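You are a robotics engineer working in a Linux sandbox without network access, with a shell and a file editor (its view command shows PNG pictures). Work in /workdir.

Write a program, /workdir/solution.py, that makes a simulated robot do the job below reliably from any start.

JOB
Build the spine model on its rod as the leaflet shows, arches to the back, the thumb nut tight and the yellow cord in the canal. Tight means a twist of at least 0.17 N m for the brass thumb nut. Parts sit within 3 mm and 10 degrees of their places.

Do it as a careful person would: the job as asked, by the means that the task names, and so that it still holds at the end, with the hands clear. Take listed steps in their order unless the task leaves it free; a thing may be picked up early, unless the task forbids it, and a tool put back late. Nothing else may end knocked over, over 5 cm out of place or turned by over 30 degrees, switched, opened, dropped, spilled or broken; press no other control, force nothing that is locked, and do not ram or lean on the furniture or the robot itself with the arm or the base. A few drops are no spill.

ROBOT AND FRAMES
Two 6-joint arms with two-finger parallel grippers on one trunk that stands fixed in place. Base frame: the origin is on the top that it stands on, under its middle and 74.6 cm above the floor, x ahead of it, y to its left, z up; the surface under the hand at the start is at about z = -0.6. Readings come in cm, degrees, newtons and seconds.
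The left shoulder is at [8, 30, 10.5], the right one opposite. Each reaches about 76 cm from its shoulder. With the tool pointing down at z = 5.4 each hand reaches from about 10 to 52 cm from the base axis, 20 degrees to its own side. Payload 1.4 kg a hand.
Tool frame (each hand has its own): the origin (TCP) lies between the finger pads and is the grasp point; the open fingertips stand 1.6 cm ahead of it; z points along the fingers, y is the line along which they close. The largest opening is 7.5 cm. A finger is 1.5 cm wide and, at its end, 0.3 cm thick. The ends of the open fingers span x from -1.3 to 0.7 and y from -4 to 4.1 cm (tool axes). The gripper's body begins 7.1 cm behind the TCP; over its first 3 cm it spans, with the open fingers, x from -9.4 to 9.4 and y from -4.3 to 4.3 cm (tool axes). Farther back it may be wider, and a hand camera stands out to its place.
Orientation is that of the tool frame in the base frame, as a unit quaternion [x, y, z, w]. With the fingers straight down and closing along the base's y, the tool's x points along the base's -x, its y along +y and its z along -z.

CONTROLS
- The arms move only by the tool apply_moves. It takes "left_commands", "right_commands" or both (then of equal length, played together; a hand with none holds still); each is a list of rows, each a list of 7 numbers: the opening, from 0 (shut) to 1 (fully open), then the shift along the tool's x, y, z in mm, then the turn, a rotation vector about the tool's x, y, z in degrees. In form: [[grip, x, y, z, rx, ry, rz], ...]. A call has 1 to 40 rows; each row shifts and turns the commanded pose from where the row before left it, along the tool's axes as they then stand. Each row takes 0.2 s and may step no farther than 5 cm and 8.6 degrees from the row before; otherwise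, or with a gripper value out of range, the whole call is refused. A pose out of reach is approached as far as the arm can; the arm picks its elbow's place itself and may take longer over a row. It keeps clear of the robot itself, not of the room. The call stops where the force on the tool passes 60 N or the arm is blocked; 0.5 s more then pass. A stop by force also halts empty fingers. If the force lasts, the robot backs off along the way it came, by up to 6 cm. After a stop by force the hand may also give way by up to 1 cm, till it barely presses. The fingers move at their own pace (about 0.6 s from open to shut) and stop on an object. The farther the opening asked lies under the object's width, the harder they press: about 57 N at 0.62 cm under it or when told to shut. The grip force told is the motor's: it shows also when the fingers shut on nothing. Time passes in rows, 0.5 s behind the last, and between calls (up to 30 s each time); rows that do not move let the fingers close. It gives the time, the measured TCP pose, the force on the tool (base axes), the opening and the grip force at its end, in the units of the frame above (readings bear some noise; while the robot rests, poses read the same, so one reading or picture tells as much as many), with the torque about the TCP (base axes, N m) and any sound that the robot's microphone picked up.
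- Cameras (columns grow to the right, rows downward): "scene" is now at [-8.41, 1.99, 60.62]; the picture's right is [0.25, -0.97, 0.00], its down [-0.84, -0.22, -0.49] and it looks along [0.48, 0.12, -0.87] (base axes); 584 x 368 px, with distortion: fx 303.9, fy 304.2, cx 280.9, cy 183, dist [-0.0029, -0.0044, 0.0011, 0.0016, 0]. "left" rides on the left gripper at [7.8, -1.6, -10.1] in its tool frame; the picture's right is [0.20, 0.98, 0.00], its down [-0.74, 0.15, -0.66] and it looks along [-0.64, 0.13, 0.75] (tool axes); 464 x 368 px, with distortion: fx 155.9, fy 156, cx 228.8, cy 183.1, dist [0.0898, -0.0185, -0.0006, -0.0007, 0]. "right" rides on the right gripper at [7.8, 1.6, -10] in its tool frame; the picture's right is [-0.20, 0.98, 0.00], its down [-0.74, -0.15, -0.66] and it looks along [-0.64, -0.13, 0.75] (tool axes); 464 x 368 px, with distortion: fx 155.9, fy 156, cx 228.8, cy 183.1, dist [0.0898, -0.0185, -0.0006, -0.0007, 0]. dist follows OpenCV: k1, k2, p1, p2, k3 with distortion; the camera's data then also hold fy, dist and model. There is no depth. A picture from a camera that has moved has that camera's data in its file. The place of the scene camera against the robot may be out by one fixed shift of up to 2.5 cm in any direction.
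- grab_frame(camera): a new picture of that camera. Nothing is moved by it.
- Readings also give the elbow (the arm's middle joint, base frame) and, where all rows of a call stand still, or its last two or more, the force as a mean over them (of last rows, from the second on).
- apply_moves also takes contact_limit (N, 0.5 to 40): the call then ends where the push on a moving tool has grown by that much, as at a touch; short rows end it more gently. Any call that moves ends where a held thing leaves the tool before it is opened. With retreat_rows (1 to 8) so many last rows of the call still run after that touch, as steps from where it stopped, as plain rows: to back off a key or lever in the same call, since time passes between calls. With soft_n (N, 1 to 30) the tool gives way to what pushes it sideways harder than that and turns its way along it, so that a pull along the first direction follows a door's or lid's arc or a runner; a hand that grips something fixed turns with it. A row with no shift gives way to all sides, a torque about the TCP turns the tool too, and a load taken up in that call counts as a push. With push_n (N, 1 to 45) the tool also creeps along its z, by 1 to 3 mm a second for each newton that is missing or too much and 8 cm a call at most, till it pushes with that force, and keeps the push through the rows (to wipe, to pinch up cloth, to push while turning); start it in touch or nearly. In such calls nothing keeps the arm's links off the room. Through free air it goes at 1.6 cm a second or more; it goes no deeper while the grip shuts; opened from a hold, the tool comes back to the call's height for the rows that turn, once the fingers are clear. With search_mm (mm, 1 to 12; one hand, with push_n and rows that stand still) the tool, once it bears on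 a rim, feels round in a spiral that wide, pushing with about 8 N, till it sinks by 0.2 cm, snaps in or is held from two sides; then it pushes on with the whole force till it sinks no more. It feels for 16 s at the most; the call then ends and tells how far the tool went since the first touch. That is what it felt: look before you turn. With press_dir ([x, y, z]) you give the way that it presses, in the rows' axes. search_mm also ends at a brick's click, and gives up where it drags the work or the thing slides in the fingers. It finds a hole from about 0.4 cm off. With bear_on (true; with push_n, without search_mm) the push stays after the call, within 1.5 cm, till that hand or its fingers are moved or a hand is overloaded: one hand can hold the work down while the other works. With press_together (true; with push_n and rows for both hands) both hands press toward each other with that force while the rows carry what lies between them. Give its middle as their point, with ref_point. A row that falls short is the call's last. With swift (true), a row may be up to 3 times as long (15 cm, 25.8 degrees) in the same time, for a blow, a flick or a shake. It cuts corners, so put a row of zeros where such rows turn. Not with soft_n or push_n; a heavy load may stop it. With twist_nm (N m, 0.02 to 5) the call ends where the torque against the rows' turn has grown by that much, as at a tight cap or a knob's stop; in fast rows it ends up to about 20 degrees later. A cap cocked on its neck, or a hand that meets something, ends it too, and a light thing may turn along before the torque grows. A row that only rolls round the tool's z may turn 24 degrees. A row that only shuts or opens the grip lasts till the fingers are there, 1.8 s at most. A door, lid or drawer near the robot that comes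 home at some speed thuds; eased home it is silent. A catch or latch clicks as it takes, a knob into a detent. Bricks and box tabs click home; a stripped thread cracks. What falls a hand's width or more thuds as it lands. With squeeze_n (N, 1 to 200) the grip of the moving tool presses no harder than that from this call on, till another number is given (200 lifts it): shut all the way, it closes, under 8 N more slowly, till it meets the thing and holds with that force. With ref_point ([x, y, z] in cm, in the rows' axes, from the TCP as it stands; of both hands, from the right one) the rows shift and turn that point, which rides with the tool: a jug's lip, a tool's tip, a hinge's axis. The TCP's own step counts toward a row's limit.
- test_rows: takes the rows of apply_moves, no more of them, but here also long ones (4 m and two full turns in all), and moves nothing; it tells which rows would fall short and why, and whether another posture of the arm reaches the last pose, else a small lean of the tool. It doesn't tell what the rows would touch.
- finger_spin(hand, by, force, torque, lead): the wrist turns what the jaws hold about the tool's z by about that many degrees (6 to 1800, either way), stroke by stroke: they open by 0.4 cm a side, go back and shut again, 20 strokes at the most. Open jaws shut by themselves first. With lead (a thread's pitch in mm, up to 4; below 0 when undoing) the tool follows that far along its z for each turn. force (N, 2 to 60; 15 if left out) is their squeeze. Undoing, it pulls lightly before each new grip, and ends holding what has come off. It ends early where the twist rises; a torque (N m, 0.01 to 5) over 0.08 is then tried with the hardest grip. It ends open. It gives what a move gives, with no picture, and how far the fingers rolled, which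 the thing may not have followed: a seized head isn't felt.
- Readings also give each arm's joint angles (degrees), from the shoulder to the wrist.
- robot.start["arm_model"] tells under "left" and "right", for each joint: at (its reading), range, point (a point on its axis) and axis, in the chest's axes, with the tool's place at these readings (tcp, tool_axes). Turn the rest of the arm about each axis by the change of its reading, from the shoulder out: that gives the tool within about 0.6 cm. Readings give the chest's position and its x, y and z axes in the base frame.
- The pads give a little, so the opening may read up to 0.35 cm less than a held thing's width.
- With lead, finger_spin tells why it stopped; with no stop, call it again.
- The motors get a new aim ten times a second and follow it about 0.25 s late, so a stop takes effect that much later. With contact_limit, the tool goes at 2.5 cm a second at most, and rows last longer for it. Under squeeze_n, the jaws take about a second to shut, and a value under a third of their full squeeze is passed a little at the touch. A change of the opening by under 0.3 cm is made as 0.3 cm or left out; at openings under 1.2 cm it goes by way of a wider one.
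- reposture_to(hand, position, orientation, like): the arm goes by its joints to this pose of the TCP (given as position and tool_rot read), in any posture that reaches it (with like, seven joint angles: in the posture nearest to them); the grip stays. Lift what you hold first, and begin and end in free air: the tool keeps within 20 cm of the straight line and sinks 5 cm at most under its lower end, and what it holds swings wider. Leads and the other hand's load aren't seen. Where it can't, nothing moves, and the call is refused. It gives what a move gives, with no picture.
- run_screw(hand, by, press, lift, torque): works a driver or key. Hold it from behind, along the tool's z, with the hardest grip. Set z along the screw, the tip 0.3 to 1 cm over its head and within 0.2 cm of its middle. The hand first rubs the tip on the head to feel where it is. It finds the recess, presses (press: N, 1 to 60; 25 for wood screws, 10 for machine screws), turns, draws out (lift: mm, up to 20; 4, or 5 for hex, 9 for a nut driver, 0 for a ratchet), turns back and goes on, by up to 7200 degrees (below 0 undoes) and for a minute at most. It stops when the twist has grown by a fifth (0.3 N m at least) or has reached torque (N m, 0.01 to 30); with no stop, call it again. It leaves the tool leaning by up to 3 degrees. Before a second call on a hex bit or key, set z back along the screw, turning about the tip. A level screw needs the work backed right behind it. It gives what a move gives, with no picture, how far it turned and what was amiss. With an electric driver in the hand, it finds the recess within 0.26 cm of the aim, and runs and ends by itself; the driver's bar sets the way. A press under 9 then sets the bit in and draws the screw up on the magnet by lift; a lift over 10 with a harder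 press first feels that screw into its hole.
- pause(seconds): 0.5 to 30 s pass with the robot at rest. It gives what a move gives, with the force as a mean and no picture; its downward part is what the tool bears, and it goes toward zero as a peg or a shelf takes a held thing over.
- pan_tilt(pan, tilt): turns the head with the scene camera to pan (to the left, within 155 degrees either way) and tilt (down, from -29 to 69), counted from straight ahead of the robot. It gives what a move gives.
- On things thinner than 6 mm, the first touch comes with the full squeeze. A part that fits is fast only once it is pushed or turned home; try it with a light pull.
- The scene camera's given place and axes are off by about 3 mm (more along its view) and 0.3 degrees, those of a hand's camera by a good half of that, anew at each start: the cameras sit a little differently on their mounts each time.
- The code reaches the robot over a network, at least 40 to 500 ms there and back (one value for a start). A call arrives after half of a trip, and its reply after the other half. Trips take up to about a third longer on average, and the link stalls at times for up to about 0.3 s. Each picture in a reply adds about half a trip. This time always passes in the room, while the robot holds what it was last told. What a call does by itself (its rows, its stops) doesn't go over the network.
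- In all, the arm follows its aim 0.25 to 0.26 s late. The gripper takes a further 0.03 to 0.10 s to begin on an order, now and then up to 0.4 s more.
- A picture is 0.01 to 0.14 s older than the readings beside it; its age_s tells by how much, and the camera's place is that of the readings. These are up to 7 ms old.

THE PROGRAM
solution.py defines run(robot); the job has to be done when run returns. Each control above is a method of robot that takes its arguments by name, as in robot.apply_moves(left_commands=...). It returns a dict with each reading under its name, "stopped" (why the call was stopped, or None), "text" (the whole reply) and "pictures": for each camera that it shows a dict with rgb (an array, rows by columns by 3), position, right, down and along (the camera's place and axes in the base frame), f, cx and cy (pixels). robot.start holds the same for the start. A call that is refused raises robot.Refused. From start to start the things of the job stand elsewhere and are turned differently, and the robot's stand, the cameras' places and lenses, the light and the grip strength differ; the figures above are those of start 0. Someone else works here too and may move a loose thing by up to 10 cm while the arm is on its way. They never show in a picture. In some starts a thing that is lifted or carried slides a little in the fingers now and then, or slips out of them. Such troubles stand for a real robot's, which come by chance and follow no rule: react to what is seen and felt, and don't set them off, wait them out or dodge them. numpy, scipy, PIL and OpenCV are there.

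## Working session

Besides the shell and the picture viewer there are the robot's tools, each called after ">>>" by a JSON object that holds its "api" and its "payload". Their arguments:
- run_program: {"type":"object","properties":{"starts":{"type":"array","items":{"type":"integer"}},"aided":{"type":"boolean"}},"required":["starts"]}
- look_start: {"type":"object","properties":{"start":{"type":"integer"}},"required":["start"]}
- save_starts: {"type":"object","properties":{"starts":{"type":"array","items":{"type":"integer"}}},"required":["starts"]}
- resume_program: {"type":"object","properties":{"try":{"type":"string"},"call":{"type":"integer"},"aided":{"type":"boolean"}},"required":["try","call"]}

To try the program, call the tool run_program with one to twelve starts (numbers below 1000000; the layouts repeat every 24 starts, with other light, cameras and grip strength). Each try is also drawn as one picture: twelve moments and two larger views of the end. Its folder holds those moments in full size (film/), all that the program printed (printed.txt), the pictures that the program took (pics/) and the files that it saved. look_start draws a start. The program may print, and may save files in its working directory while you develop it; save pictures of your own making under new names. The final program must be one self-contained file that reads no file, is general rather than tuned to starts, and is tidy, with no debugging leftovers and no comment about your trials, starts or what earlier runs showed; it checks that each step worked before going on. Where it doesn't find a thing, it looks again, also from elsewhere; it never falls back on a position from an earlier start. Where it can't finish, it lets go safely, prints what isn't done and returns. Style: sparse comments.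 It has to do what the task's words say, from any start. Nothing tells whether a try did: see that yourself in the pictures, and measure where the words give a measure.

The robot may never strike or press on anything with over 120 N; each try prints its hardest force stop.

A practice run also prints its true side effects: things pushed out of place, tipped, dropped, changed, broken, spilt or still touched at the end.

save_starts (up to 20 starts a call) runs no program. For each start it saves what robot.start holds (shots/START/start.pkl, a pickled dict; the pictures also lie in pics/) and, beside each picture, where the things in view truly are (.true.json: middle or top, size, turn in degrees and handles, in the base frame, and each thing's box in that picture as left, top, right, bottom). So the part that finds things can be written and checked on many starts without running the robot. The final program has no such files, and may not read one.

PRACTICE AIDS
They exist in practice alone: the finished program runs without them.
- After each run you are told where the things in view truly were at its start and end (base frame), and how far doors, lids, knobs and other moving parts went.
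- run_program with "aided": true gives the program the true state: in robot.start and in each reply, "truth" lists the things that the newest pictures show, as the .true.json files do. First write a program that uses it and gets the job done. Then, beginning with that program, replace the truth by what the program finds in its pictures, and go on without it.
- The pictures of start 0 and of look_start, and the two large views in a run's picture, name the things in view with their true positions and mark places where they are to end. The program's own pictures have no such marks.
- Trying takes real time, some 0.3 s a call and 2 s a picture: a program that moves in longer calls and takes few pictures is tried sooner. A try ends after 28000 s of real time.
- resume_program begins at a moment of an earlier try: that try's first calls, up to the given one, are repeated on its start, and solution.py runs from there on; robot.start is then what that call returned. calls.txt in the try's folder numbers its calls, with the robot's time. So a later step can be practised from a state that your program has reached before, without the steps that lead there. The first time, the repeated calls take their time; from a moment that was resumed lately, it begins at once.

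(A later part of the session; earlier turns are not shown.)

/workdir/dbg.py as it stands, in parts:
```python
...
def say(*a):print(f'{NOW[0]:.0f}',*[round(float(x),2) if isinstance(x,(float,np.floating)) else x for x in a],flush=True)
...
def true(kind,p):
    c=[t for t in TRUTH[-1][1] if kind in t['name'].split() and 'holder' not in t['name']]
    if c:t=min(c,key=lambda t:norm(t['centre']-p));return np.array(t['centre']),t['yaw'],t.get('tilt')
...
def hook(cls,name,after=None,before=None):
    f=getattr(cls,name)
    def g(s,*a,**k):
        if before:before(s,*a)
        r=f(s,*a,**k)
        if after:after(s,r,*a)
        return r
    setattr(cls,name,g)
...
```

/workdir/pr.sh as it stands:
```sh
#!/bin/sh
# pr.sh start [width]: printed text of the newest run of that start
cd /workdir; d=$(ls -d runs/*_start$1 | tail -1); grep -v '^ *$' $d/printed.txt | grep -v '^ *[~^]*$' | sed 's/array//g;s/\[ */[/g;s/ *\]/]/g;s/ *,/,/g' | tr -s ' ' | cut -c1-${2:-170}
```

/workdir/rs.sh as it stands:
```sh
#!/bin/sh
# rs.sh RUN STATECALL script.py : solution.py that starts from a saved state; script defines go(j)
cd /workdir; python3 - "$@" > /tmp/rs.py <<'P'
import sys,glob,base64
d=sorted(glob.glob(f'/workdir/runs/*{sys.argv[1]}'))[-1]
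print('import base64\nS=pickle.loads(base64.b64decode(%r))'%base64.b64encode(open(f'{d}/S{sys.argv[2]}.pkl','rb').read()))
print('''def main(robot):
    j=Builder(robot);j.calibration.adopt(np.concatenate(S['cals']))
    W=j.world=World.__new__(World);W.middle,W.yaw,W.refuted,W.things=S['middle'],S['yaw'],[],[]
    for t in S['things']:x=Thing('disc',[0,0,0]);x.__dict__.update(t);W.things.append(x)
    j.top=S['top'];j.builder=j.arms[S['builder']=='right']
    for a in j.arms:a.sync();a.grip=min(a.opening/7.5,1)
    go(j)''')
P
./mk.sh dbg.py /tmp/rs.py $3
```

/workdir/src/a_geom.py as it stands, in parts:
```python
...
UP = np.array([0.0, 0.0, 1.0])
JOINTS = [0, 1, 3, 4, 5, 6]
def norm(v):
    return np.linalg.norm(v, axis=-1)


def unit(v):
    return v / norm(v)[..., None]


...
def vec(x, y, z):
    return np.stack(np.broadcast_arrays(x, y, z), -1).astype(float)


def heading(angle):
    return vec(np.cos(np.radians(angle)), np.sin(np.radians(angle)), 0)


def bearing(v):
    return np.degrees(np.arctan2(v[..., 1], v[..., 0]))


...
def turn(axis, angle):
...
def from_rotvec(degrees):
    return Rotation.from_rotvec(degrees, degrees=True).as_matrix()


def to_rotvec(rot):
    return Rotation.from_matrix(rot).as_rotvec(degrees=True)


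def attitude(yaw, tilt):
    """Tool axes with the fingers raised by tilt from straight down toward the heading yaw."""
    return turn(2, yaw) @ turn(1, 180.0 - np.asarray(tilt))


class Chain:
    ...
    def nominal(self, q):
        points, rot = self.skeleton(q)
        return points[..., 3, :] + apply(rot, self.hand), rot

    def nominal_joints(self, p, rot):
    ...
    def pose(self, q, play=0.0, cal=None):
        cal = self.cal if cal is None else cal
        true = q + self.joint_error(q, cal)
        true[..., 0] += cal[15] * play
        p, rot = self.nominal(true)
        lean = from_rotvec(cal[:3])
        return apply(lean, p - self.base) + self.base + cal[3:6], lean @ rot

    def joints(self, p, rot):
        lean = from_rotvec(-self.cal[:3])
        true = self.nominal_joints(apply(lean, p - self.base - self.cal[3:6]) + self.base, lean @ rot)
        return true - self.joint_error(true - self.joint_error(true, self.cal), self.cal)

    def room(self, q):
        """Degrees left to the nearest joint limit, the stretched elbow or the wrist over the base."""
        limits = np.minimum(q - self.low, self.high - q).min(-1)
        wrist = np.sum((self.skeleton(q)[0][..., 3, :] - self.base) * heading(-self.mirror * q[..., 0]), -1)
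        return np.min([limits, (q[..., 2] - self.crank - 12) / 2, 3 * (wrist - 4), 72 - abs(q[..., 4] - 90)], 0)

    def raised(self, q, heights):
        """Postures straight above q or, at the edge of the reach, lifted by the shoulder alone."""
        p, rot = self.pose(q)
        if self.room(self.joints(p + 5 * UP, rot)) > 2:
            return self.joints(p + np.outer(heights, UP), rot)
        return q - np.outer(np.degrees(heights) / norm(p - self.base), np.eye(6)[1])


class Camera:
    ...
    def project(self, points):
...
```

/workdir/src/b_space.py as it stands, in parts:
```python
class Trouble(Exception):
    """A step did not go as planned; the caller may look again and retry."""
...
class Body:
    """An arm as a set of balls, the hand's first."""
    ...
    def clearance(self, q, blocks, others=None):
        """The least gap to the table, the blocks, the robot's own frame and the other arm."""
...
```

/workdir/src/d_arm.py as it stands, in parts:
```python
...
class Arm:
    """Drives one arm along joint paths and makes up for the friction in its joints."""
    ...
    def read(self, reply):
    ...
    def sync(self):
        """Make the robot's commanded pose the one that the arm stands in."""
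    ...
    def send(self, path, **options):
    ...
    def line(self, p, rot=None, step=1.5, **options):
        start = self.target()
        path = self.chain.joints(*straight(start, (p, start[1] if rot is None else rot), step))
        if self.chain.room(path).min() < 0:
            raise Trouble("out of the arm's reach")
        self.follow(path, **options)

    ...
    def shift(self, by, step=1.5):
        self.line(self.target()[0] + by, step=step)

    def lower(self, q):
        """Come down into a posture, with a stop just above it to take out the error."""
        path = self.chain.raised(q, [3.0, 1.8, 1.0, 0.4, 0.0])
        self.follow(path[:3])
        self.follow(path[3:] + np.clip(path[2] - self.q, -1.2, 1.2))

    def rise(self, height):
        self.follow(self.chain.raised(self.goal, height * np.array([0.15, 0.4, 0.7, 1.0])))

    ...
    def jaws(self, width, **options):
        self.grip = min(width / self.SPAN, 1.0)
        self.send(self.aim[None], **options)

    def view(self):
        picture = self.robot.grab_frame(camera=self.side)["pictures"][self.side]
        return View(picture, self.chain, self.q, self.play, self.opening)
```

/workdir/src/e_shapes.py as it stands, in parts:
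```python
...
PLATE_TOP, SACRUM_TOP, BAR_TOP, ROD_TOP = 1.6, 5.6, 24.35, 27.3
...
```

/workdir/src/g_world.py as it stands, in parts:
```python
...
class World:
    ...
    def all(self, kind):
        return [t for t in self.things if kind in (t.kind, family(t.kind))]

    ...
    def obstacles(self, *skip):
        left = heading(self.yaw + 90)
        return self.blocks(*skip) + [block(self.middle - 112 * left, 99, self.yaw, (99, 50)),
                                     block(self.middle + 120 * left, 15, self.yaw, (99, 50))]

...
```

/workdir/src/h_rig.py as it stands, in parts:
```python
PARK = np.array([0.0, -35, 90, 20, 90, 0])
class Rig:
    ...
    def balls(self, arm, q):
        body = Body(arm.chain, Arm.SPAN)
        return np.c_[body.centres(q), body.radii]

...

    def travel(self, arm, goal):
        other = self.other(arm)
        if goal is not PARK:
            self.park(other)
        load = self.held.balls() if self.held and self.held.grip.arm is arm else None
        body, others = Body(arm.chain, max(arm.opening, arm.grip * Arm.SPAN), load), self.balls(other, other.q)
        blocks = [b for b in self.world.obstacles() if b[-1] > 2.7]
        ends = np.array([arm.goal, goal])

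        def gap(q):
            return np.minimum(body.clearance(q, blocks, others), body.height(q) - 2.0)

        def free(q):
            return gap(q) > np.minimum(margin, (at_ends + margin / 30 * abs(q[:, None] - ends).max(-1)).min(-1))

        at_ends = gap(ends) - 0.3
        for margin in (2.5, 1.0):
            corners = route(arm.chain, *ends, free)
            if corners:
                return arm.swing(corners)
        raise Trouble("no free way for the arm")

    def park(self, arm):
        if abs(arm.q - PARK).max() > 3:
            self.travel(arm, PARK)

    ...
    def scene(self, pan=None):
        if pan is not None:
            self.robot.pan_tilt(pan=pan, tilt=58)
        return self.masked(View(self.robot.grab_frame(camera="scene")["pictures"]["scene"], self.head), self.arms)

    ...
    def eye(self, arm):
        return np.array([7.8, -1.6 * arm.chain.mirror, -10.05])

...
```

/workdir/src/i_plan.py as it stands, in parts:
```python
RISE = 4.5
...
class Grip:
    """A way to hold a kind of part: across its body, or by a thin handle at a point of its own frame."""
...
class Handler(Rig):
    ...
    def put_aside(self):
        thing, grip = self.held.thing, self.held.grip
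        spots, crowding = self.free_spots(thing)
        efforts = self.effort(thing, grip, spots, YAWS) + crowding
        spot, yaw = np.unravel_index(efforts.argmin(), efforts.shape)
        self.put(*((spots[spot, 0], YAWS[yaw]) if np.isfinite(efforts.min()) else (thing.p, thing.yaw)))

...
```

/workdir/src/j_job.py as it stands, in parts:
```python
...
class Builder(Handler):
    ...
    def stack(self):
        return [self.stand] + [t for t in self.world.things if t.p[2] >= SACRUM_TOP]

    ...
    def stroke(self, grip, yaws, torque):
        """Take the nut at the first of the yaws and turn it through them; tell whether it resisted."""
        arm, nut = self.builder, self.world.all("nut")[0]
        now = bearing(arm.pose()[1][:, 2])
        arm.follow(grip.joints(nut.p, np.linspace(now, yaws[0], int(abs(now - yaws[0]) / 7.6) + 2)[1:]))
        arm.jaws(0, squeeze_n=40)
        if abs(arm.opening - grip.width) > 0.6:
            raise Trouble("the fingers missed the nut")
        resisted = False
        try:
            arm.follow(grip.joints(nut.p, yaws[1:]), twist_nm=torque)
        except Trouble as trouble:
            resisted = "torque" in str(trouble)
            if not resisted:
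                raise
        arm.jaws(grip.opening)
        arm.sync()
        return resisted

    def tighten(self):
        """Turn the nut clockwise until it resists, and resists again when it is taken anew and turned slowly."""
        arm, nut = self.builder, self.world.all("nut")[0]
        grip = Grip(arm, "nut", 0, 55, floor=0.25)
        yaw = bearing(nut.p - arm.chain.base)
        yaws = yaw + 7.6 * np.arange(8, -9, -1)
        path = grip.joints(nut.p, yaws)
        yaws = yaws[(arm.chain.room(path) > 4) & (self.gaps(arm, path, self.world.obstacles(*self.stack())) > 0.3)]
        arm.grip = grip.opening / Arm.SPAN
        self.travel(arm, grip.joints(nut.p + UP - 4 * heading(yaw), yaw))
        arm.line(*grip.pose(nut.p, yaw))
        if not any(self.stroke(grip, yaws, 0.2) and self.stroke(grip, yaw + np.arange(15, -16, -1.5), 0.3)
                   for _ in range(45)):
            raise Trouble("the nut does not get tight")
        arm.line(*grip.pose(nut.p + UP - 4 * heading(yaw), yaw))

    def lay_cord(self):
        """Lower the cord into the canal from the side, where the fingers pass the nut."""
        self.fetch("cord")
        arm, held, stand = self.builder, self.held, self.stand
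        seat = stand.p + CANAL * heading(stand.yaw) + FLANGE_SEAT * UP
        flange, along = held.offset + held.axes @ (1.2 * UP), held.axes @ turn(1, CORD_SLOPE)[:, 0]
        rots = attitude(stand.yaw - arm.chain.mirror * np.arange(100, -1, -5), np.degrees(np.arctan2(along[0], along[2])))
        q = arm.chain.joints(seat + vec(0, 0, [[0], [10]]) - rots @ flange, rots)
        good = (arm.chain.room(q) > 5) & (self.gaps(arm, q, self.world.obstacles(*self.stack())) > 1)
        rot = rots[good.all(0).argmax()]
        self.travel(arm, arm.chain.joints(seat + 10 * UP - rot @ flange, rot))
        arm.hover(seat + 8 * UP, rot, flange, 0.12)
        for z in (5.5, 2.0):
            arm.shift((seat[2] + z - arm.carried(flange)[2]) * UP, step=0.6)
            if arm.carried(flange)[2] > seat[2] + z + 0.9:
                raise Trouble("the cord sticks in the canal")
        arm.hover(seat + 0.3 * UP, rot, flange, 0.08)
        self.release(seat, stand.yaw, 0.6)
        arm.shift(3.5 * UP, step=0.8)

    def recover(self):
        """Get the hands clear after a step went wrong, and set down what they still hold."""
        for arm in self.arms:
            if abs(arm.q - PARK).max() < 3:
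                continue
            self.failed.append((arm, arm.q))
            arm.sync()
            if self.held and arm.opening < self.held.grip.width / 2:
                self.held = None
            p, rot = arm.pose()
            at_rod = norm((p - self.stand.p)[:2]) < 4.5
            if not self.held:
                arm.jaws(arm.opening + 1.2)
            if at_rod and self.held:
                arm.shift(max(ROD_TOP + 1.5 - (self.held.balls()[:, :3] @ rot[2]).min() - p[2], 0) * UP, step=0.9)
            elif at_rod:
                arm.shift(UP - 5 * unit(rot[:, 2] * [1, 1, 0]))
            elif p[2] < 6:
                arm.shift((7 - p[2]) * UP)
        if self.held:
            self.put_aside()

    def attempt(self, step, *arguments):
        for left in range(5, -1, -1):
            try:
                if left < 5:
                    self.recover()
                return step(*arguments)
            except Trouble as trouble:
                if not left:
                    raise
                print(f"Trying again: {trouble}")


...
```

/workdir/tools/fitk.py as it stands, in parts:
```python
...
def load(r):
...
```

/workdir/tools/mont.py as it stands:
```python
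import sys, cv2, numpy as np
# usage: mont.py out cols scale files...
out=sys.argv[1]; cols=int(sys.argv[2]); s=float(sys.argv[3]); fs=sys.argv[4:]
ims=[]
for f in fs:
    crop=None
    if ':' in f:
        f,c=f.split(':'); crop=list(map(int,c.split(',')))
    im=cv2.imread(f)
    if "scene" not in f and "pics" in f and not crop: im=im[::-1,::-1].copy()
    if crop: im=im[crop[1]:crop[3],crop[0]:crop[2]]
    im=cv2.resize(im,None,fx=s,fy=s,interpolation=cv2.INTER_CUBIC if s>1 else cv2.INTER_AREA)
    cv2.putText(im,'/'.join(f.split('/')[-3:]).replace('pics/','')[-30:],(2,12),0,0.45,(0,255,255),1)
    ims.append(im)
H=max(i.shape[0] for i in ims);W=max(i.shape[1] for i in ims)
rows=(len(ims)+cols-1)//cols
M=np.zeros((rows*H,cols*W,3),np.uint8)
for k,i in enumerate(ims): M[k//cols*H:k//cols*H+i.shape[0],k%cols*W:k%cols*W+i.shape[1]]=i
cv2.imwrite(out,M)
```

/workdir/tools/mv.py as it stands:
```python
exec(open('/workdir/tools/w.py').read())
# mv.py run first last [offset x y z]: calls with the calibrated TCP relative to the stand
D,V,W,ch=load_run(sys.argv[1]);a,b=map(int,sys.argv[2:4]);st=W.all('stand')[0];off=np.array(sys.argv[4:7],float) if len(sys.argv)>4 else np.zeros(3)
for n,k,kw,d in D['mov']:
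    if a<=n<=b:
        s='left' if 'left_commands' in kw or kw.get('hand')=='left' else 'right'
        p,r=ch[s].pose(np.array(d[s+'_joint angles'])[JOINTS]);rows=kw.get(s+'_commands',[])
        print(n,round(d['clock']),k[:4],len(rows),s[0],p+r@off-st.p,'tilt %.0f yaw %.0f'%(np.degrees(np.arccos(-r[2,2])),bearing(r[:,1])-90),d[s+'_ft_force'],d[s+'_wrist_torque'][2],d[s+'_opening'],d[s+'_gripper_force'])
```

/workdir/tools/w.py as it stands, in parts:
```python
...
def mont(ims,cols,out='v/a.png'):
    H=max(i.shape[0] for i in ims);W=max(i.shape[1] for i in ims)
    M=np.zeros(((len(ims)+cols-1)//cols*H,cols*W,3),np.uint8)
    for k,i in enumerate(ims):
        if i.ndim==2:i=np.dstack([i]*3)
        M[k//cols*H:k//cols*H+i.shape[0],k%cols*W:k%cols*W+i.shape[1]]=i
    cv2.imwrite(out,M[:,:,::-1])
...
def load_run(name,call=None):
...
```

```bash
cd /workdir; ./pr.sh 27 200
```

```text
921 == tighten call 2
936 stroke False 30.08 -76.32 -76.1 0.2
948 stroke False 30.08 -76.32 -76.52 0.2
959 !! 17 stopped in row 14 (left hand): the torque grew by the amount asked; the commanded pose is now the measured one ['stopped in row 14 (left hand): the torque grew by the amount asked; the comma
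962 stroke True 30.08 -76.32 -65.74 0.2
971 !! 23 stopped in row 15 (left hand): the torque grew by the amount asked; the commanded pose is now the measured one ['stopped in row 15 (left hand): the torque grew by the amount asked; the comma
974 stroke True -8.12 -38.12 -29.39 0.3
975 purple tipped vertebra [36.2, 18.8, 22.9] -88.0 0
975 brass thumb nut [33.4, 18.6, 25.6] 128.0 0
975 == lay_cord call 28
984 look 1 cord True [33.34 -10.23] [-0.27 0.07] -166.84 0.78 (([31.7, -11., 0.]), 105.0, 82)
991 pick cord right 180 0 open 1.1 off [0.02 0. -0.2]
997 put [27.5 0.] 165.0
1006 look 2 cord True [27.37 -0.15] [-0.07 -0.08] 166.26 0.86 (([25.7, 0.4, 0.]), 78.0, 82)
1014 pick cord left 180 -8 open 1.1 off [-0.13 0. -0.16]
1020 hover 1 at [2.74 0.09 32.42] err [-0.04 -0. 0.03] bias [-0.03 -0. 0.02]
1025 hover 1 at [2.64 0.06 24.79] err [0.05 0.03 -0.04] bias [0.01 0.02 -0.01]
1028 heading -62.72
1029 purple tipped vertebra [36.2, 18.8, 22.9] -87.0 0
1029 spinal cord model [36.2, 19.0, 21.3] 36.0 3
1029 brass thumb nut [33.4, 18.6, 25.6] 128.0 0
1040 !! 65 stopped in row 8 (left hand): the torque grew by the amount asked; the commanded pose is now the measured one ['stopped in row 8 (left hand): the torque grew by the amount asked; the comman
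1043 stroke True -8.12 -38.12 -19.01 0.3
1043 [-0.05, -0.06, -0.02, 0.01, 0.03]
1043 purple tipped vertebra [36.2, 18.8, 22.9] -88.0 0
1043 brass thumb nut [33.4, 18.6, 25.6] 119.0 0
1056 stroke False -8.12 -38.12 -37.18 0.45
1056 [-0.11, -0.06, 0.23, 0.11, 0.0]
1056 purple tipped vertebra [36.0, 19.0, 22.9] -91.0 0
1056 brass thumb nut [33.1, 19.0, 25.6] 100.0 0
1069 stroke False -8.12 -38.12 -37.3 0.6
1069 [-0.14, -0.07, 0.52, 0.1, 0.03]
1069 purple tipped vertebra [36.1, 19.4, 22.9] -100.0 0
1069 brass thumb nut [33.3, 19.8, 25.6] 80.0 0
1080 stroke False -8.12 -38.12 -37.59 0.9
1080 [-0.03, -0.04, 0.28, 0.06, 0.0]
1080 purple tipped vertebra [36.1, 19.4, 22.9] -100.0 0
1080 brass thumb nut [33.3, 19.8, 25.6] 79.0 0
1084 -15.12 -11.36 [-0.03, 0.03, 0.31] [1.3, 0.0, -0.4]
1085 -17.12 -13.13 [-0.03, 0.02, 0.25] [1.3, -1.2, 1.3]
1086 -19.12 -15.58 [-0.05, 0.07, 0.26] [0.5, -1.0, 0.7]
1086 -21.12 -17.8 [-0.08, 0.14, 0.26] [-0.1, 0.1, 0.6]
1087 -23.12 -19.26 [-0.16, 0.01, 0.25] [0.2, -0.1, -0.2]
1088 -25.12 -21.93 [-0.12, 0.06, 0.23] [0.3, 0.0, 0.2]
1089 -27.12 -24.12 [-0.16, -0.06, 0.2] [-1.7, 0.4, 0.7]
1090 -29.12 -25.98 [-0.16, 0.02, 0.08] [-1.3, 1.5, -1.0]
1091 -31.12 -28.06 [-0.11, 0.02, 0.23] [-1.6, 0.1, -0.2]
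1092 purple tipped vertebra [36.1, 19.4, 22.9] -100.0 0
1092 brass thumb nut [33.3, 19.8, 25.6] 79.0 0
1092 end 3.28
```

```bash
cd /workdir
ls runs/021_start27/pics/*.png; python3 - <<'E'
import pickle,cv2,numpy as np
D=pickle.load(open('/workdir/runs/021_start27/D.pkl','rb'))
ims=[cv2.imdecode(D['pics'][i]['pic']['rgb'],1)[...,::-1] for i in (3,4,2)]
cv2.imwrite('/workdir/v/a.png',np.hstack([cv2.resize(i[::-1,::-1][110:310,160:310],None,fx=3.3,fy=3.3,interpolation=cv2.INTER_CUBIC) for i in ims]))
for t,tr in D['truth']:
    for x in tr:
        if 'cord model' in x['name']:print(t,{k:v for k,v in x.items() if k not in('name','box')})
E
```

```text
runs/021_start27/pics/580_left.png
runs/021_start27/pics/585_right.png
runs/021_start27/pics/599_left.png
runs/021_start27/pics/613_left.png
runs/021_start27/pics/623_left.png
runs/021_start27/pics/629_left.png
runs/021_start27/pics/635_left.png
runs/021_start27/pics/641_left.png
runs/021_start27/pics/655_left.png
0 {'centre': [31.7, -11.0, 0.0], 'size': [2.4, 2.4, 9.2], 'yaw': 105.0, 'tilt': 82, 'foot_top_z': [-1.9, 2.0]}
975.0 {'centre': [31.7, -11.0, 0.0], 'size': [2.4, 2.4, 9.2], 'yaw': 105.0, 'tilt': 82, 'foot_top_z': [-1.9, 2.0]}
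983.6 {'centre': [31.7, -11.0, 0.0], 'size': [2.4, 2.4, 9.2], 'yaw': 105.0, 'tilt': 82, 'foot_top_z': [-1.9, 2.0]}
1006.3 {'centre': [25.7, 0.4, 0.0], 'size': [2.4, 2.4, 9.2], 'yaw': 78.0, 'tilt': 82, 'foot_top_z': [-1.9, 2.0]}
1029.1 {'centre': [36.2, 19.0, 21.3], 'size': [2.4, 2.4, 9.2], 'yaw': 36.0, 'tilt': 3, 'foot_top_z': [16.6, 25.9]}
1042.7 {'centre': [36.2, 19.0, 21.3], 'size': [2.4, 2.4, 9.2], 'yaw': 36.0, 'tilt': 3, 'foot_top_z': [16.6, 25.9]}
1055.8 {'centre': [36.0, 19.2, 21.2], 'size': [2.4, 2.4, 9.2], 'yaw': 32.0, 'tilt': 4, 'foot_top_z': [16.6, 25.9]}
1068.7 {'centre': [36.2, 19.6, 21.2], 'size': [2.4, 2.4, 9.2], 'yaw': 24.0, 'tilt': 4, 'foot_top_z': [16.5, 25.9]}
1079.8 {'centre': [36.2, 19.6, 21.2], 'size': [2.4, 2.4, 9.2], 'yaw': 24.0, 'tilt': 4, 'foot_top_z': [16.5, 25.9]}
1092.3 {'centre': [36.2, 19.6, 21.2], 'size': [2.4, 2.4, 9.2], 'yaw': 24.0, 'tilt': 4, 'foot_top_z': [16.5, 25.9]}
```

View /workdir/v/a.png

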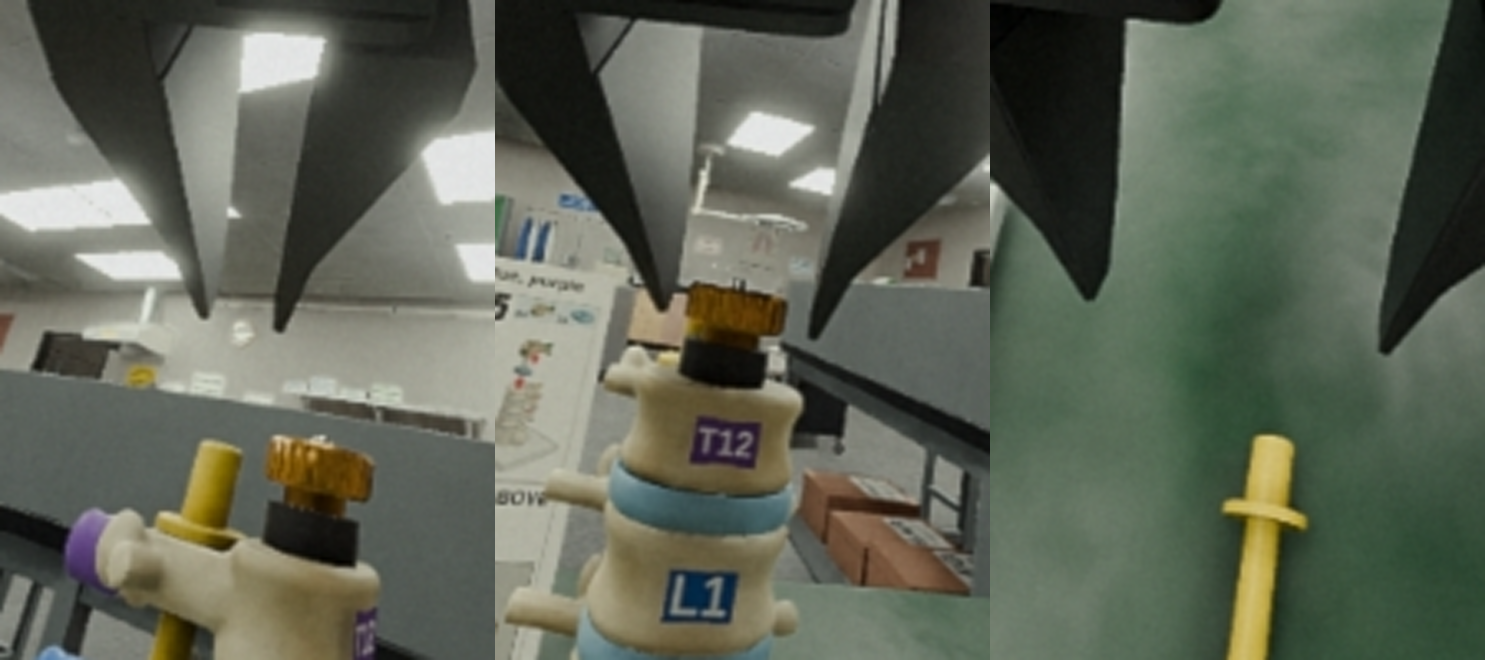

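```bash
cd /workdir && cat > /tmp/t.py <<'E'
exec(open('/workdir/tools/w.py').read())
for name,s in(('020_start35','right'),('021_start27','left'),('020_start27','left')):
    D,V,W,ch=load_run(name);c=ch[s];p=r=None;X=[];Y=[]
    for n,k,kw,d in D['mov']:
        q=np.array(d[s+'_joint angles'])[JOINTS]
        if k=='reposture_to' and kw['hand']==s:p,r=np.array(kw['position']),Rotation.from_quat(kw['orientation']).as_matrix()
        elif s+'_commands' in kw and p is not None:
            for row in kw[s+'_commands']:p=p+r@row[1:4]/10;r=r@from_rotvec(row[4:])
            if d['stopped'] or 'reach' in str(d):continue
            aim=c.nominal_joints(p,r);P,R=c.nominal(q+np.eye(7,6,-1)*.01)
            Jv=(P[1:]-P[0])/100/np.radians(.01);Jw=np.radians(to_rotvec(R[1:]@R[0].T))/np.radians(.01)
            X.append(np.radians(q-aim));Y.append(Jv@d[s+'_ft_force']+Jw@d[s+'_wrist_torque'])
    X,Y=np.array(X),np.array(Y);ok=abs(X).max(1)<.1;X,Y=X[ok],Y[ok]
    print(name,len(X),(X*Y).sum(0)/(X*X).sum(0),(Y*Y).sum(0)/(X*Y).sum(0),np.degrees(X.std(0)))
E
python3 /tmp/t.py
```

```text
020_start35 326 [  4.2    1.23  70.16 -34.32   4.13   5.75] [2376.62 1704.89  121.59 -110.34   94.21   55.61] [0.18 0.6  0.52 0.47 0.32 0.26]
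021_start27 61 [ 40.87   6.55  39.38 -19.62   2.4    9.12] [232.83 295.59 106.78 -89.9   22.46  11.41] [0.27 0.44 0.49 0.5  1.29 0.74]
020_start27 418 [ 36.82   1.99  61.39 -29.02  -3.48   7.63] [ 198.95 1132.64  107.84  -81.12  -87.39   21.04] [0.25 0.55 0.62 0.63 0.42 0.39]
```

```bash
cd /workdir && python3 - <<'E'
def sub(p,*pairs):
    s=open(p).read()
    for a,b in zip(pairs[::2],pairs[1::2]):
        assert s.count(a)==1,(p,a,s.count(a));s=s.replace(a,b)
    open(p,'w').write(s)
def cut(p,a,b,new):
    s=open(p).read();i=s.index(a);j=s.index(b,i) if b else len(s);open(p,'w').write(s[:i]+new+s[j:])
open('tools/ed.py','w').write('''def sub(p,*pairs):
    s=open(p).read()
    for a,b in zip(pairs[::2],pairs[1::2]):
        assert s.count(a)==1,(p,a,s.count(a));s=s.replace(a,b)
    open(p,'w').write(s)
def cut(p,a,b,new):
    s=open(p).read();i=s.index(a);j=s.index(b,i) if b else len(s);open(p,'w').write(s[:i]+new+s[j:])
''')
sub('src/h_rig.py','''    def travel(self, arm, goal):
        other = self.other(arm)
        if goal is not PARK:''','''    def travel(self, arm, goal, alone=True):
        other = self.other(arm)
        if alone:''','self.travel(arm, PARK)','self.travel(arm, PARK, alone=False)')
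cut('src/j_job.py','    def tighten(self):','    def lay_cord','''    def brace(self, sweep):
        """Press the stand's plate down with the free hand, clear of these postures of the building arm."""
        arm, stand = self.other(self.builder), self.stand
        grid = np.meshgrid(np.arange(-4.5, 7, 1.5), np.arange(-6.6, 7, 2.2), np.arange(-60, 61, 20), (0, 12, 24, 36))
        x, y, swerve, tilt = (a.ravel() for a in grid)
        spots = stand.p + vec(x, y, PLATE_TOP) @ turn(2, stand.yaw).T
        rot = attitude(bearing(spots - arm.chain.base) + swerve, tilt)
        q = arm.chain.joints(spots - rot @ vec(0.7, 0, 1.6), rot)
        body, blocks = Body(arm.chain, 1.5), [b for b in self.world.obstacles() if b[-1] > 2]
        others = np.vstack([self.balls(self.builder, posture) for posture in sweep])
        gaps = np.min([body.clearance(posture, blocks, others) for posture in (q, q - [0, 6, 0, 0, 0, 0])], 0)
        best = np.argmax(np.minimum(gaps, 1.5) + np.minimum(arm.chain.room(q), 10) / 5 - tilt / 60 - abs(swerve) / 200)
        if gaps[best] > 0.3:
            arm.sync()
            arm.jaws(1.5)
            self.travel(arm, arm.chain.raised(q[best], [RISE])[0], alone=False)
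            arm.lower(q[best])
            arm.send([arm.aim] * 5, push_n=10, press_dir=(-rot[best, 2]).tolist(), bear_on=True)

    def tighten(self):
        """Turn the nut clockwise until it resists, and resists more when it is taken anew and turned slowly."""
        arm, helper, nut = self.builder, self.other(self.builder), self.world.all("nut")[0]
        grip = Grip(arm, "nut", 0, 55, floor=0.25)
        yaw = bearing(nut.p - arm.chain.base)
        yaws = yaw + 7.6 * np.arange(7, -8, -1)
        path = grip.joints(nut.p, yaws)
        yaws = yaws[(arm.chain.room(path) > 4) & (self.gaps(arm, path, self.world.obstacles(*self.stack())) > 0.3)]
        arm.grip = grip.opening / Arm.SPAN
        self.travel(arm, grip.joints(nut.p + UP - 4 * heading(yaw), yaw))
        arm.line(*grip.pose(nut.p, yaw))
        self.brace(path[::2])
        resisted = 0
        for _ in range(45):
            resisted = resisted + 1 if self.stroke(grip, yaws, 0.2) else 0
            if resisted and self.stroke(grip, yaw + np.arange(15, -16, -1.5), 0.32) or resisted == 3:
                break
        else:
            raise Trouble("the nut does not get tight")
        arm.line(*grip.pose(nut.p + UP - 4 * heading(yaw), yaw))
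        self.withdraw(helper)

''')
sub('src/j_job.py','arm.jaws(0, squeeze_n=40)','arm.jaws(0, squeeze_n=200)')
cut('src/j_job.py','    def recover(self):','    def attempt','''    def withdraw(self, arm):
        """Move a hand clear of the rod and the table."""
        arm.sync()
        p, rot = arm.pose()
        at_rod = norm((p - self.stand.p)[:2]) < 4.5 and p[2] > SACRUM_TOP
        if at_rod and self.held:
            arm.shift(max(ROD_TOP + 1.5 - (self.held.balls()[:, :3] @ rot[2]).min() - p[2], 0) * UP, step=0.9)
        elif at_rod:
            arm.shift(UP - 5 * unit(rot[:, 2] * [1, 1, 0]))
        elif p[2] < 6:
            arm.rise(7 - p[2])

    def recover(self):
        """Get the hands clear after a step went wrong, and set down what they still hold."""
        if self.held and self.held.grip.arm.opening < self.held.grip.width / 2:
            self.held = None
        for arm in self.arms:
            if abs(arm.q - PARK).max() > 3:
                self.failed.append((arm, arm.q))
                if not self.held:
                    arm.jaws(arm.opening + 1.2)
                self.withdraw(arm)
        if self.held:
            self.put_aside()

''')
E
cat > x2.py <<'E'
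def tell(j,*names):
    j.builder.view()
    for t in TRUTH[-1][1]:
        if any(n in t['name'] for n in names):say('   ',t['name'],t['centre'],t['yaw'],t.get('tilt'))
def go(j):
    j.world.all('nut')[0].p[2]=25.62
    hook(Builder,'stroke',lambda s,r,g,y,t:say('stroke',r,y[0],y[-1],bearing(s.builder.pose()[1][:,2]),t,MOV[-3][3]['left_gripper_force'],MOV[-1][3]['right_ft_force'],MOV[-1][3]['right_position']))
    hook(Builder,'brace',lambda s,r,*a:(tell(s,'nut','purple'),s.scene()))
    j.tighten();tell(j,'nut','purple')
    arm=j.builder
    j.lay_cord();say('heading',bearing(arm.pose()[1][:,2]));arm.shift(-3*arm.pose()[1][:,2]);tell(j,'cord model','nut','purple')
E
./rs.sh 020_start27 401 x2.py
```

```text
(no output)
```

>>> {"api": "resume_program", "payload": {"try": "020_start27", "call": 498, "aided": true}}

```text
start 27: the program ran to its end; ended at 1028 s after 64 calls; force stops 0; side effects: none; picture: runs/022_start27/film.png
truly, at the start (base frame, cm): spinal disc middle [24.0, -5.4, -0.4], turned 79.0 degrees; red tipped vertebra middle [28.6, 49.2, 0.5], turned -156.0 degrees; spinal disc middle [41.2, 0.1, -0.4], turned -82.0 degrees; orange tipped vertebra middle [20.3, 34.1, 0.5], turned 82.0 degrees; spinal disc middle [21.7, 2.0, -0.4], turned -174.0 degrees; yellow tipped vertebra middle [27.3, 63.2, 0.5], turned 158.0 degrees; spinal disc middle [21.2, 9.6, -0.4], turned 115.0 degrees; green tipped vertebra middle [11.3, 53.9, 0.4], turned 82.0 degrees; spinal disc middle [4.1, -11.9, -0.4], turned 71.0 degrees; blue tipped vertebra middle [42.4, 61.5, 0.4], turned -27.0 degrees; spinal disc middle [59.7, 13.0, -0.4], turned 44.0 degrees; purple tipped vertebra middle [34.9, 36.6, 0.3], turned -64.0 degrees; black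 collar middle [27.9, -17.0, -0.3], turned -121.0 degrees; spinal cord model middle [31.7, -11.0, 0.0], turned 105.0 degrees; brass thumb nut middle [53.1, -10.9, -0.1], turned 68.0 degrees; cord holder middle [44.3, -20.0, 3.1], turned -88.0 degrees
truly, at the end (base frame, cm): spinal disc middle [33.4, 18.6, 18.2], turned 93.0 degrees; red tipped vertebra middle [36.1, 18.7, 6.9], turned -88.0 degrees; orange tipped vertebra middle [36.0, 18.7, 10.2], turned -88.0 degrees; spinal disc middle [33.4, 18.6, 15.0], turned -88.0 degrees; yellow tipped vertebra middle [36.1, 18.7, 13.5], turned -89.0 degrees; spinal disc middle [33.3, 18.6, 11.8], turned 93.0 degrees; green tipped vertebra middle [36.1, 18.6, 16.7], turned -89.0 degrees; spinal disc middle [33.4, 18.6, 21.4], turned -87.0 degrees; blue tipped vertebra middle [36.1, 18.8, 19.8], turned -87.0 degrees; purple tipped vertebra middle [36.2, 18.8, 22.9], turned -87.0 degrees; black collar middle [33.3, 18.7, 24.4], turned -49.0 degrees; spinal cord model middle [36.3, 19.0, 21.3], turned 35.0 degrees; brass thumb nut middle [33.3, 18.6, 25.6], turned 134.0 degrees; spine stand middle [34.5, 18.6, 12.9], turned -88.0 degrees; leaflet middle [59.9, 43.6, 12.5], turned -88.0 degrees
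```

```bash
cd /workdir; ./pr.sh 27 220; python3 tools/mv.py 022_start27 3 14 .7 0 1.6;  python3 tools/mv.py 022_start27 28 38 .7 0 1.6; python3 tools/mont.py v/a.png 2 1.1 $(ls runs/022_start27/pics/*scene.png | tail -1) $(ls runs/022_start27/pics/*left.png | tail -1)
```

```text
921 == tighten call 2
925 purple tipped vertebra [36.2, 18.8, 22.9] -87.0 0
925 brass thumb nut [33.4, 18.6, 25.7] 86.0 0
938 stroke False 30.08 -76.32 -75.93 0.2 60.1 [-0.3, -0.4, -0.5] [33.13, -29.9, 53.16]
950 stroke False 30.08 -76.32 -75.85 0.2 59.8 [0.0, -0.4, 0.4] [33.13, -29.9, 53.16]
960 !! 19 stopped in row 14 (left hand): the torque grew by the amount asked; the commanded pose is now the measured one ['stopped in row 14 (left hand): the torque grew by the amount asked; the commanded pose is now the
963 stroke True 30.08 -76.32 -65.8 0.2 61.0 [0.8, -0.4, 0.8] [33.13, -29.87, 53.16]
968 !! 25 stopped in row 3 (left hand): the torque grew by the amount asked; the commanded pose is now the measured one ['stopped in row 3 (left hand): the torque grew by the amount asked; the commanded pose is now the m
970 stroke True -8.12 -38.12 -11.12 0.32 59.6 [0.1, -1.7, -0.1] [33.13, -29.83, 53.16]
973 purple tipped vertebra [36.2, 18.8, 22.9] -87.0 0
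973 brass thumb nut [33.3, 18.6, 25.6] 134.0 0
973 == lay_cord call 31
982 look 3 cord True [33.3 -10.28] [-0.31 0.02] -166.72 0.82 (([31.7, -11., 0.]), 105.0, 82)
989 pick cord right 180 0 open 1.1 off [0.06 0. -0.07]
995 put [27.5 0.] 165.0
1004 look 4 cord True [27.49 -0.16] [0.03 -0.11] 166.53 0.85 (([25.7, 0.4, 0.]), 78.0, 82)
1011 pick cord left 180 -8 open 1.1 off [-0.04 0. -0.4]
1017 hover 1 at [2.71 0.06 32.43] err [-0.01 0.03 0.02] bias [-0.01 0.03 0.02]
1024 hover 2 at [2.72 0.1 24.87] err [-0.02 -0.01 -0.12] bias [-0.1 0.02 -0.18]
1026 heading -62.69
1028 purple tipped vertebra [36.2, 18.8, 22.9] -87.0 0
1028 spinal cord model [36.3, 19.0, 21.3] 35.0 1
1028 brass thumb nut [33.3, 18.6, 25.6] 134.0 0
1028 end 3.12
3 924 appl 11 l [-3.62  1.31 27.42] tilt 55 yaw -23 [1.4, -0.4, 3.0] -0.06 3.72 0.0
4 925 appl 3 l [-0.02 -0.21 25.97] tilt 55 yaw -24 [-0.8, 1.5, 0.5] -0.06 3.72 0.0
7 929 appl 8 l [-0.    0.05 25.94] tilt 55 yaw 30 [0.3, 2.4, -1.2] -0.03 3.72 0.1
8 930 appl 1 l [ 0.04 -0.11 26.02] tilt 55 yaw 30 [0.8, 3.6, -0.7] -0.06 2.36 60.0
9 936 appl 14 l [ 0.01 -0.1  26.  ] tilt 55 yaw -76 [-1.0, -0.3, -2.6] 0.02 2.36 60.1
10 937 appl 1 l [ 0.05 -0.01 26.  ] tilt 55 yaw -76 [-0.5, -0.1, 0.1] 0.01 3.65 0.0
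11 938 repo 0 l [ 0.04 -0.01 26.  ] tilt 55 yaw -76 [0.4, -0.2, 0.2] 0.02 3.65 0.0
12 942 appl 14 l [-0.08  0.05 26.01] tilt 54 yaw 30 [0.7, 4.9, -4.5] -0.07 3.65 0.1
13 943 appl 1 l [ 0.04 -0.18 26.01] tilt 55 yaw 30 [1.6, 3.0, 0.3] -0.09 2.39 60.2
14 948 appl 14 l [ 0.03 -0.06 26.04] tilt 55 yaw -76 [-2.0, -2.4, -2.0] 0.06 2.39 59.8
28 970 repo 0 l [ 0.09 -0.15 25.91] tilt 55 yaw -11 [-0.1, 0.1, -0.5] 0.0 3.65 0.2
29 972 appl 4 l [-3.58  1.49 27.61] tilt 56 yaw -23 [-0.1, -1.3, 0.1] 0.07 3.65 0.1
30 973 repo 0 r [  1.16 -47.84  53.94] tilt 106 yaw 2 [-0.2, -0.2, 0.8] 0.02 5.62 0.0
32 975 repo 0 r [  1.16 -47.82  53.94] tilt 106 yaw 2 [1.2, -1.2, 0.1] 0.03 5.62 0.0
33 977 appl 8 l [ 3.53 11.05 51.18] tilt 101 yaw -1 [-1.3, -0.3, -2.6] -0.05 3.65 0.1
34 982 appl 16 r [  4.28 -28.93   6.14] tilt 0 yaw 30 [-6.4, -4.5, -1.9] 0.0 7.49 0.1
36 983 appl 3 r [  1.7  -28.63   4.82] tilt 0 yaw 13 [5.6, 3.2, 1.4] 0.05 3.99 0.1
37 984 appl 3 r [  1.56 -28.69   1.69] tilt 0 yaw 13 [-0.3, 0.2, 1.4] -0.03 2.58 0.0
38 986 appl 2 r [  1.55 -28.72   0.66] tilt 0 yaw 13 [-0.2, 1.1, 0.2] -0.01 2.58 0.0
```

View /workdir/v/a.png

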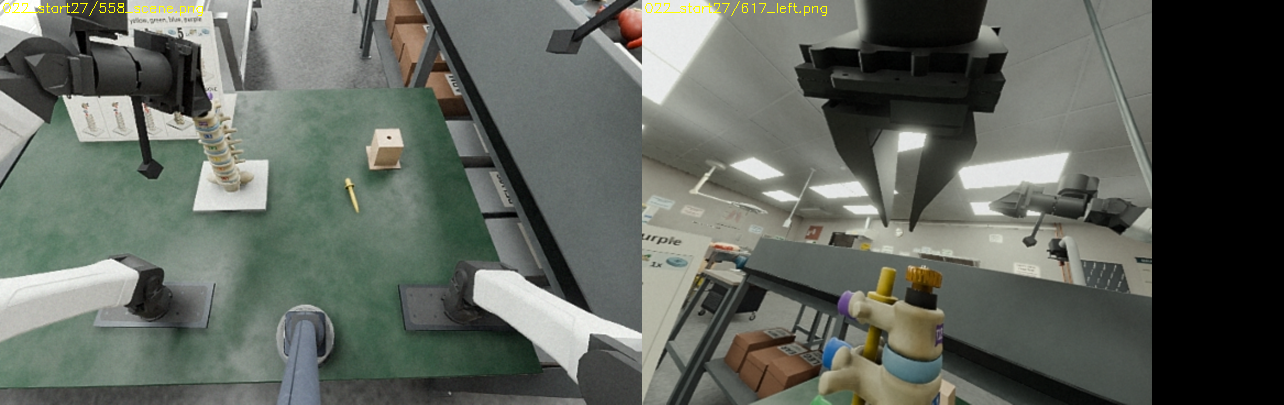

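```bash
cd /workdir && python3 tools/mv.py 022_start27 22 27 .7 0 1.6; python3 tools/mv.py 022_start27 55 62 0 0 .8; python3 tools/mont.py v/a.png 1 2 start0/pics/000_scene.png; ls start0 start0/pics; python3 -c "
import json;T=json.load(open('shots/0/pics/000_scene.true.json'));print(type(T));print([ (t['name'],[k for k in t if k not in ('name','centre','size','yaw','tilt','box','foot_top_z')]) for t in (T if isinstance(T,list) else T['things'])])"
```

```text
22 963 repo 0 l [-0.04 -0.13 25.93] tilt 55 yaw -66 [-1.3, 1.0, -0.3] 0.01 3.72 0.2
23 965 appl 8 l [ 0.02 -0.04 25.83] tilt 55 yaw -8 [-0.3, 1.2, -1.4] -0.08 3.72 0.1
24 966 appl 1 l [ 0.06 -0.21 25.93] tilt 55 yaw -8 [-1.3, 2.0, 0.3] -0.08 2.36 60.2
25 968 appl 20 l [ 0.05 -0.16 25.89] tilt 55 yaw -11 [-0.4, 0.5, 0.2] -0.11 2.36 59.8
26 969 repo 0 l [ 0.09 -0.15 25.91] tilt 55 yaw -11 [0.5, 1.1, -1.4] -0.04 2.36 59.6
27 970 appl 1 l [ 0.09 -0.15 25.91] tilt 55 yaw -11 [0.1, 0.6, -0.3] -0.01 3.65 0.0
55 1016 appl 18 l [ 2.98 -0.24 35.72] tilt 72 yaw -63 [-0.4, -1.2, -1.3] 0.1 1.1 24.2
56 1017 appl 4 l [ 2.93 -0.25 33.81] tilt 72 yaw -63 [0.3, 1.5, 2.5] 0.01 1.1 23.8
57 1019 appl 5 l [ 2.87 -0.26 31.27] tilt 72 yaw -63 [1.8, 1.0, 2.5] 0.05 1.1 23.4
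58 1021 appl 6 l [ 2.93 -0.3  27.83] tilt 72 yaw -63 [1.4, 2.3, 1.4] -0.01 1.1 24.1
59 1022 appl 4 l [ 3.01 -0.23 26.3 ] tilt 73 yaw -63 [2.8, 0.2, 1.2] 0.03 1.1 23.9
60 1024 appl 4 l [ 2.9  -0.27 26.29] tilt 73 yaw -63 [2.8, 2.0, 2.6] 0.0 1.1 24.1
61 1025 appl 1 l [ 3.17 -0.12 26.22] tilt 73 yaw -63 [1.9, 0.7, 1.5] 0.0 1.67 0.0
62 1026 appl 5 l [ 2.94 -0.15 29.23] tilt 72 yaw -63 [-1.1, -1.8, -3.0] -0.01 1.67 0.1
start0:
pics

start0/pics:
000_left.json
000_left.png
000_right.json
000_right.png
000_scene.json
000_scene.png
<class 'dict'>
[('spinal disc', []), ('red tipped vertebra', []), ('spinal disc', []), ('orange tipped vertebra', []), ('spinal disc', []), ('yellow tipped vertebra', []), ('spinal disc', []), ('green tipped vertebra', []), ('spinal disc', []), ('blue tipped vertebra', []), ('spinal disc', []), ('purple tipped vertebra', []), ('black collar', []), ('spinal cord model', []), ('brass thumb nut', []), ('cord holder', [])]
```

View /workdir/v/a.png

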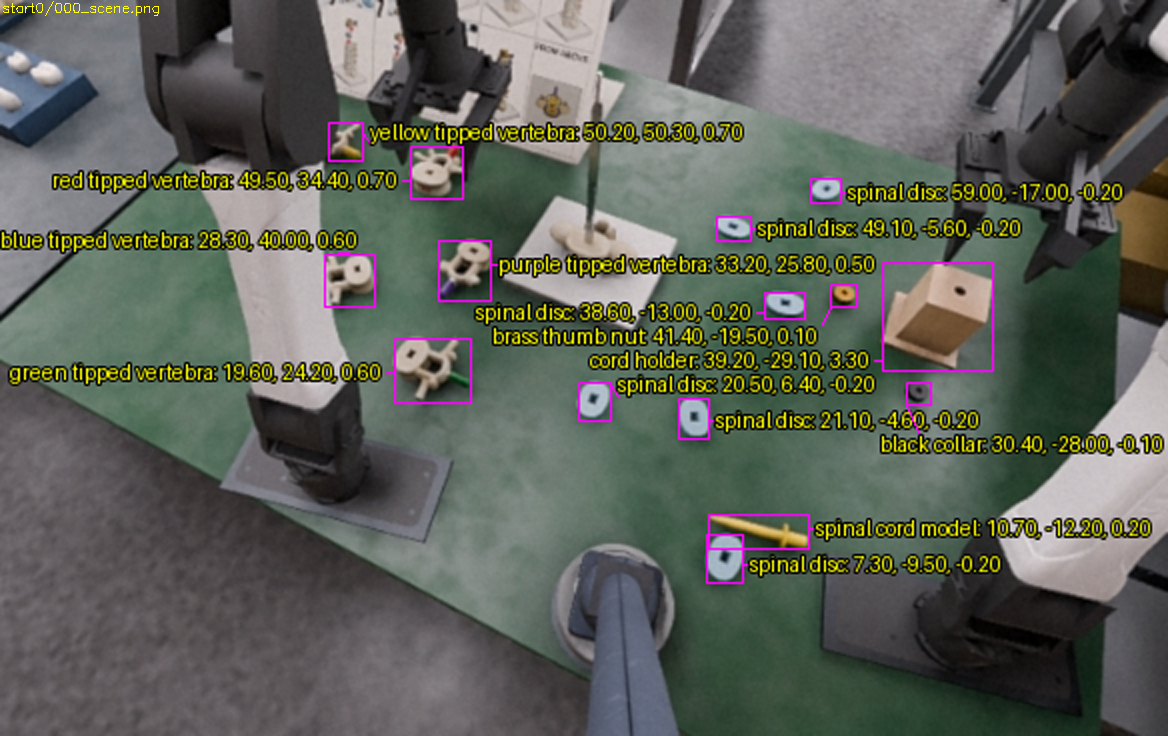

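```bash
cd /workdir && cat > /tmp/t.py <<'E'
exec(open('/workdir/tools/w.py').read())
ims=[]
def show(v,st,zc):
    S=5;im=cv2.resize(v.rgb,None,fx=S,fy=S,interpolation=cv2.INTER_CUBIC);side=heading(bearing(st.p-v.p)+90)
    P=lambda x:tuple(((v.project(x)+.5)*S).astype(int).tolist())
    for h,a,b in((1.1,24.72,25.62),(1.25,26.1,27.05),(.425,20,24),(.25,24.5,27.3)):
        for s in(-1,1):cv2.line(im,P(st.p+s*h*side+a*UP),P(st.p+s*h*side+b*UP),(255,0,255),1)
    p,r=v.owner.pose(v.q,v.play)
    for s in(-1,1):cv2.circle(im,P(p+r@[.3,s*v.opening/2,1.6]),2,(0,255,0),-1)
    c=P(st.p+zc*UP);ims.append(cv2.getRectSubPix(im,(360,400),tuple(map(float,c)))[::-1,::-1]);print(v.play,v.q)
D,V,W,ch=load_run('020_start27');st=W.all('stand')[0];print(ch['left'].cal)
for v in V[18:23]:show(v,st,22)
D,V,W,ch=load_run('022_start27');show(V[0],st,26);show(V[2],st,26)
D,V,W,ch=load_run('021_start27');show(V[4],st,26)
mont(ims,4)
E
python3 /tmp/t.py
```

```text
[ 0.19 -0.89 -0.69  1.    0.33  0.48  0.12  0.47  3.59  1.02  4.71  0.04  0.01  0.3  -0.51 -0.12 -0.05  0.07  0.01 -0.11 -0.01  0.04]
1.0 [ -8.71 -18.43  89.28  84.1   48.4  -62.6 ]
1.0 [ -2.7  -22.9  113.79  69.39  62.7  -61.  ]
1.0 [ 42.47 -25.81 119.5   64.31 105.72  37.99]
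1.0 [ 53.61 -27.    96.12  72.02 129.29  39.2 ]
1.0 [ 55.08 -36.11 124.36  53.08 130.22  40.  ]
-1.0 [ 24.39 -31.56 108.05  44.9   90.01  -3.5 ]
-1.0 [ 24.17 -38.37 107.02  51.39  90.02  -3.1 ]
-1.0 [ 26.9  -31.1  107.89  44.79  95.8    1.2 ]
```

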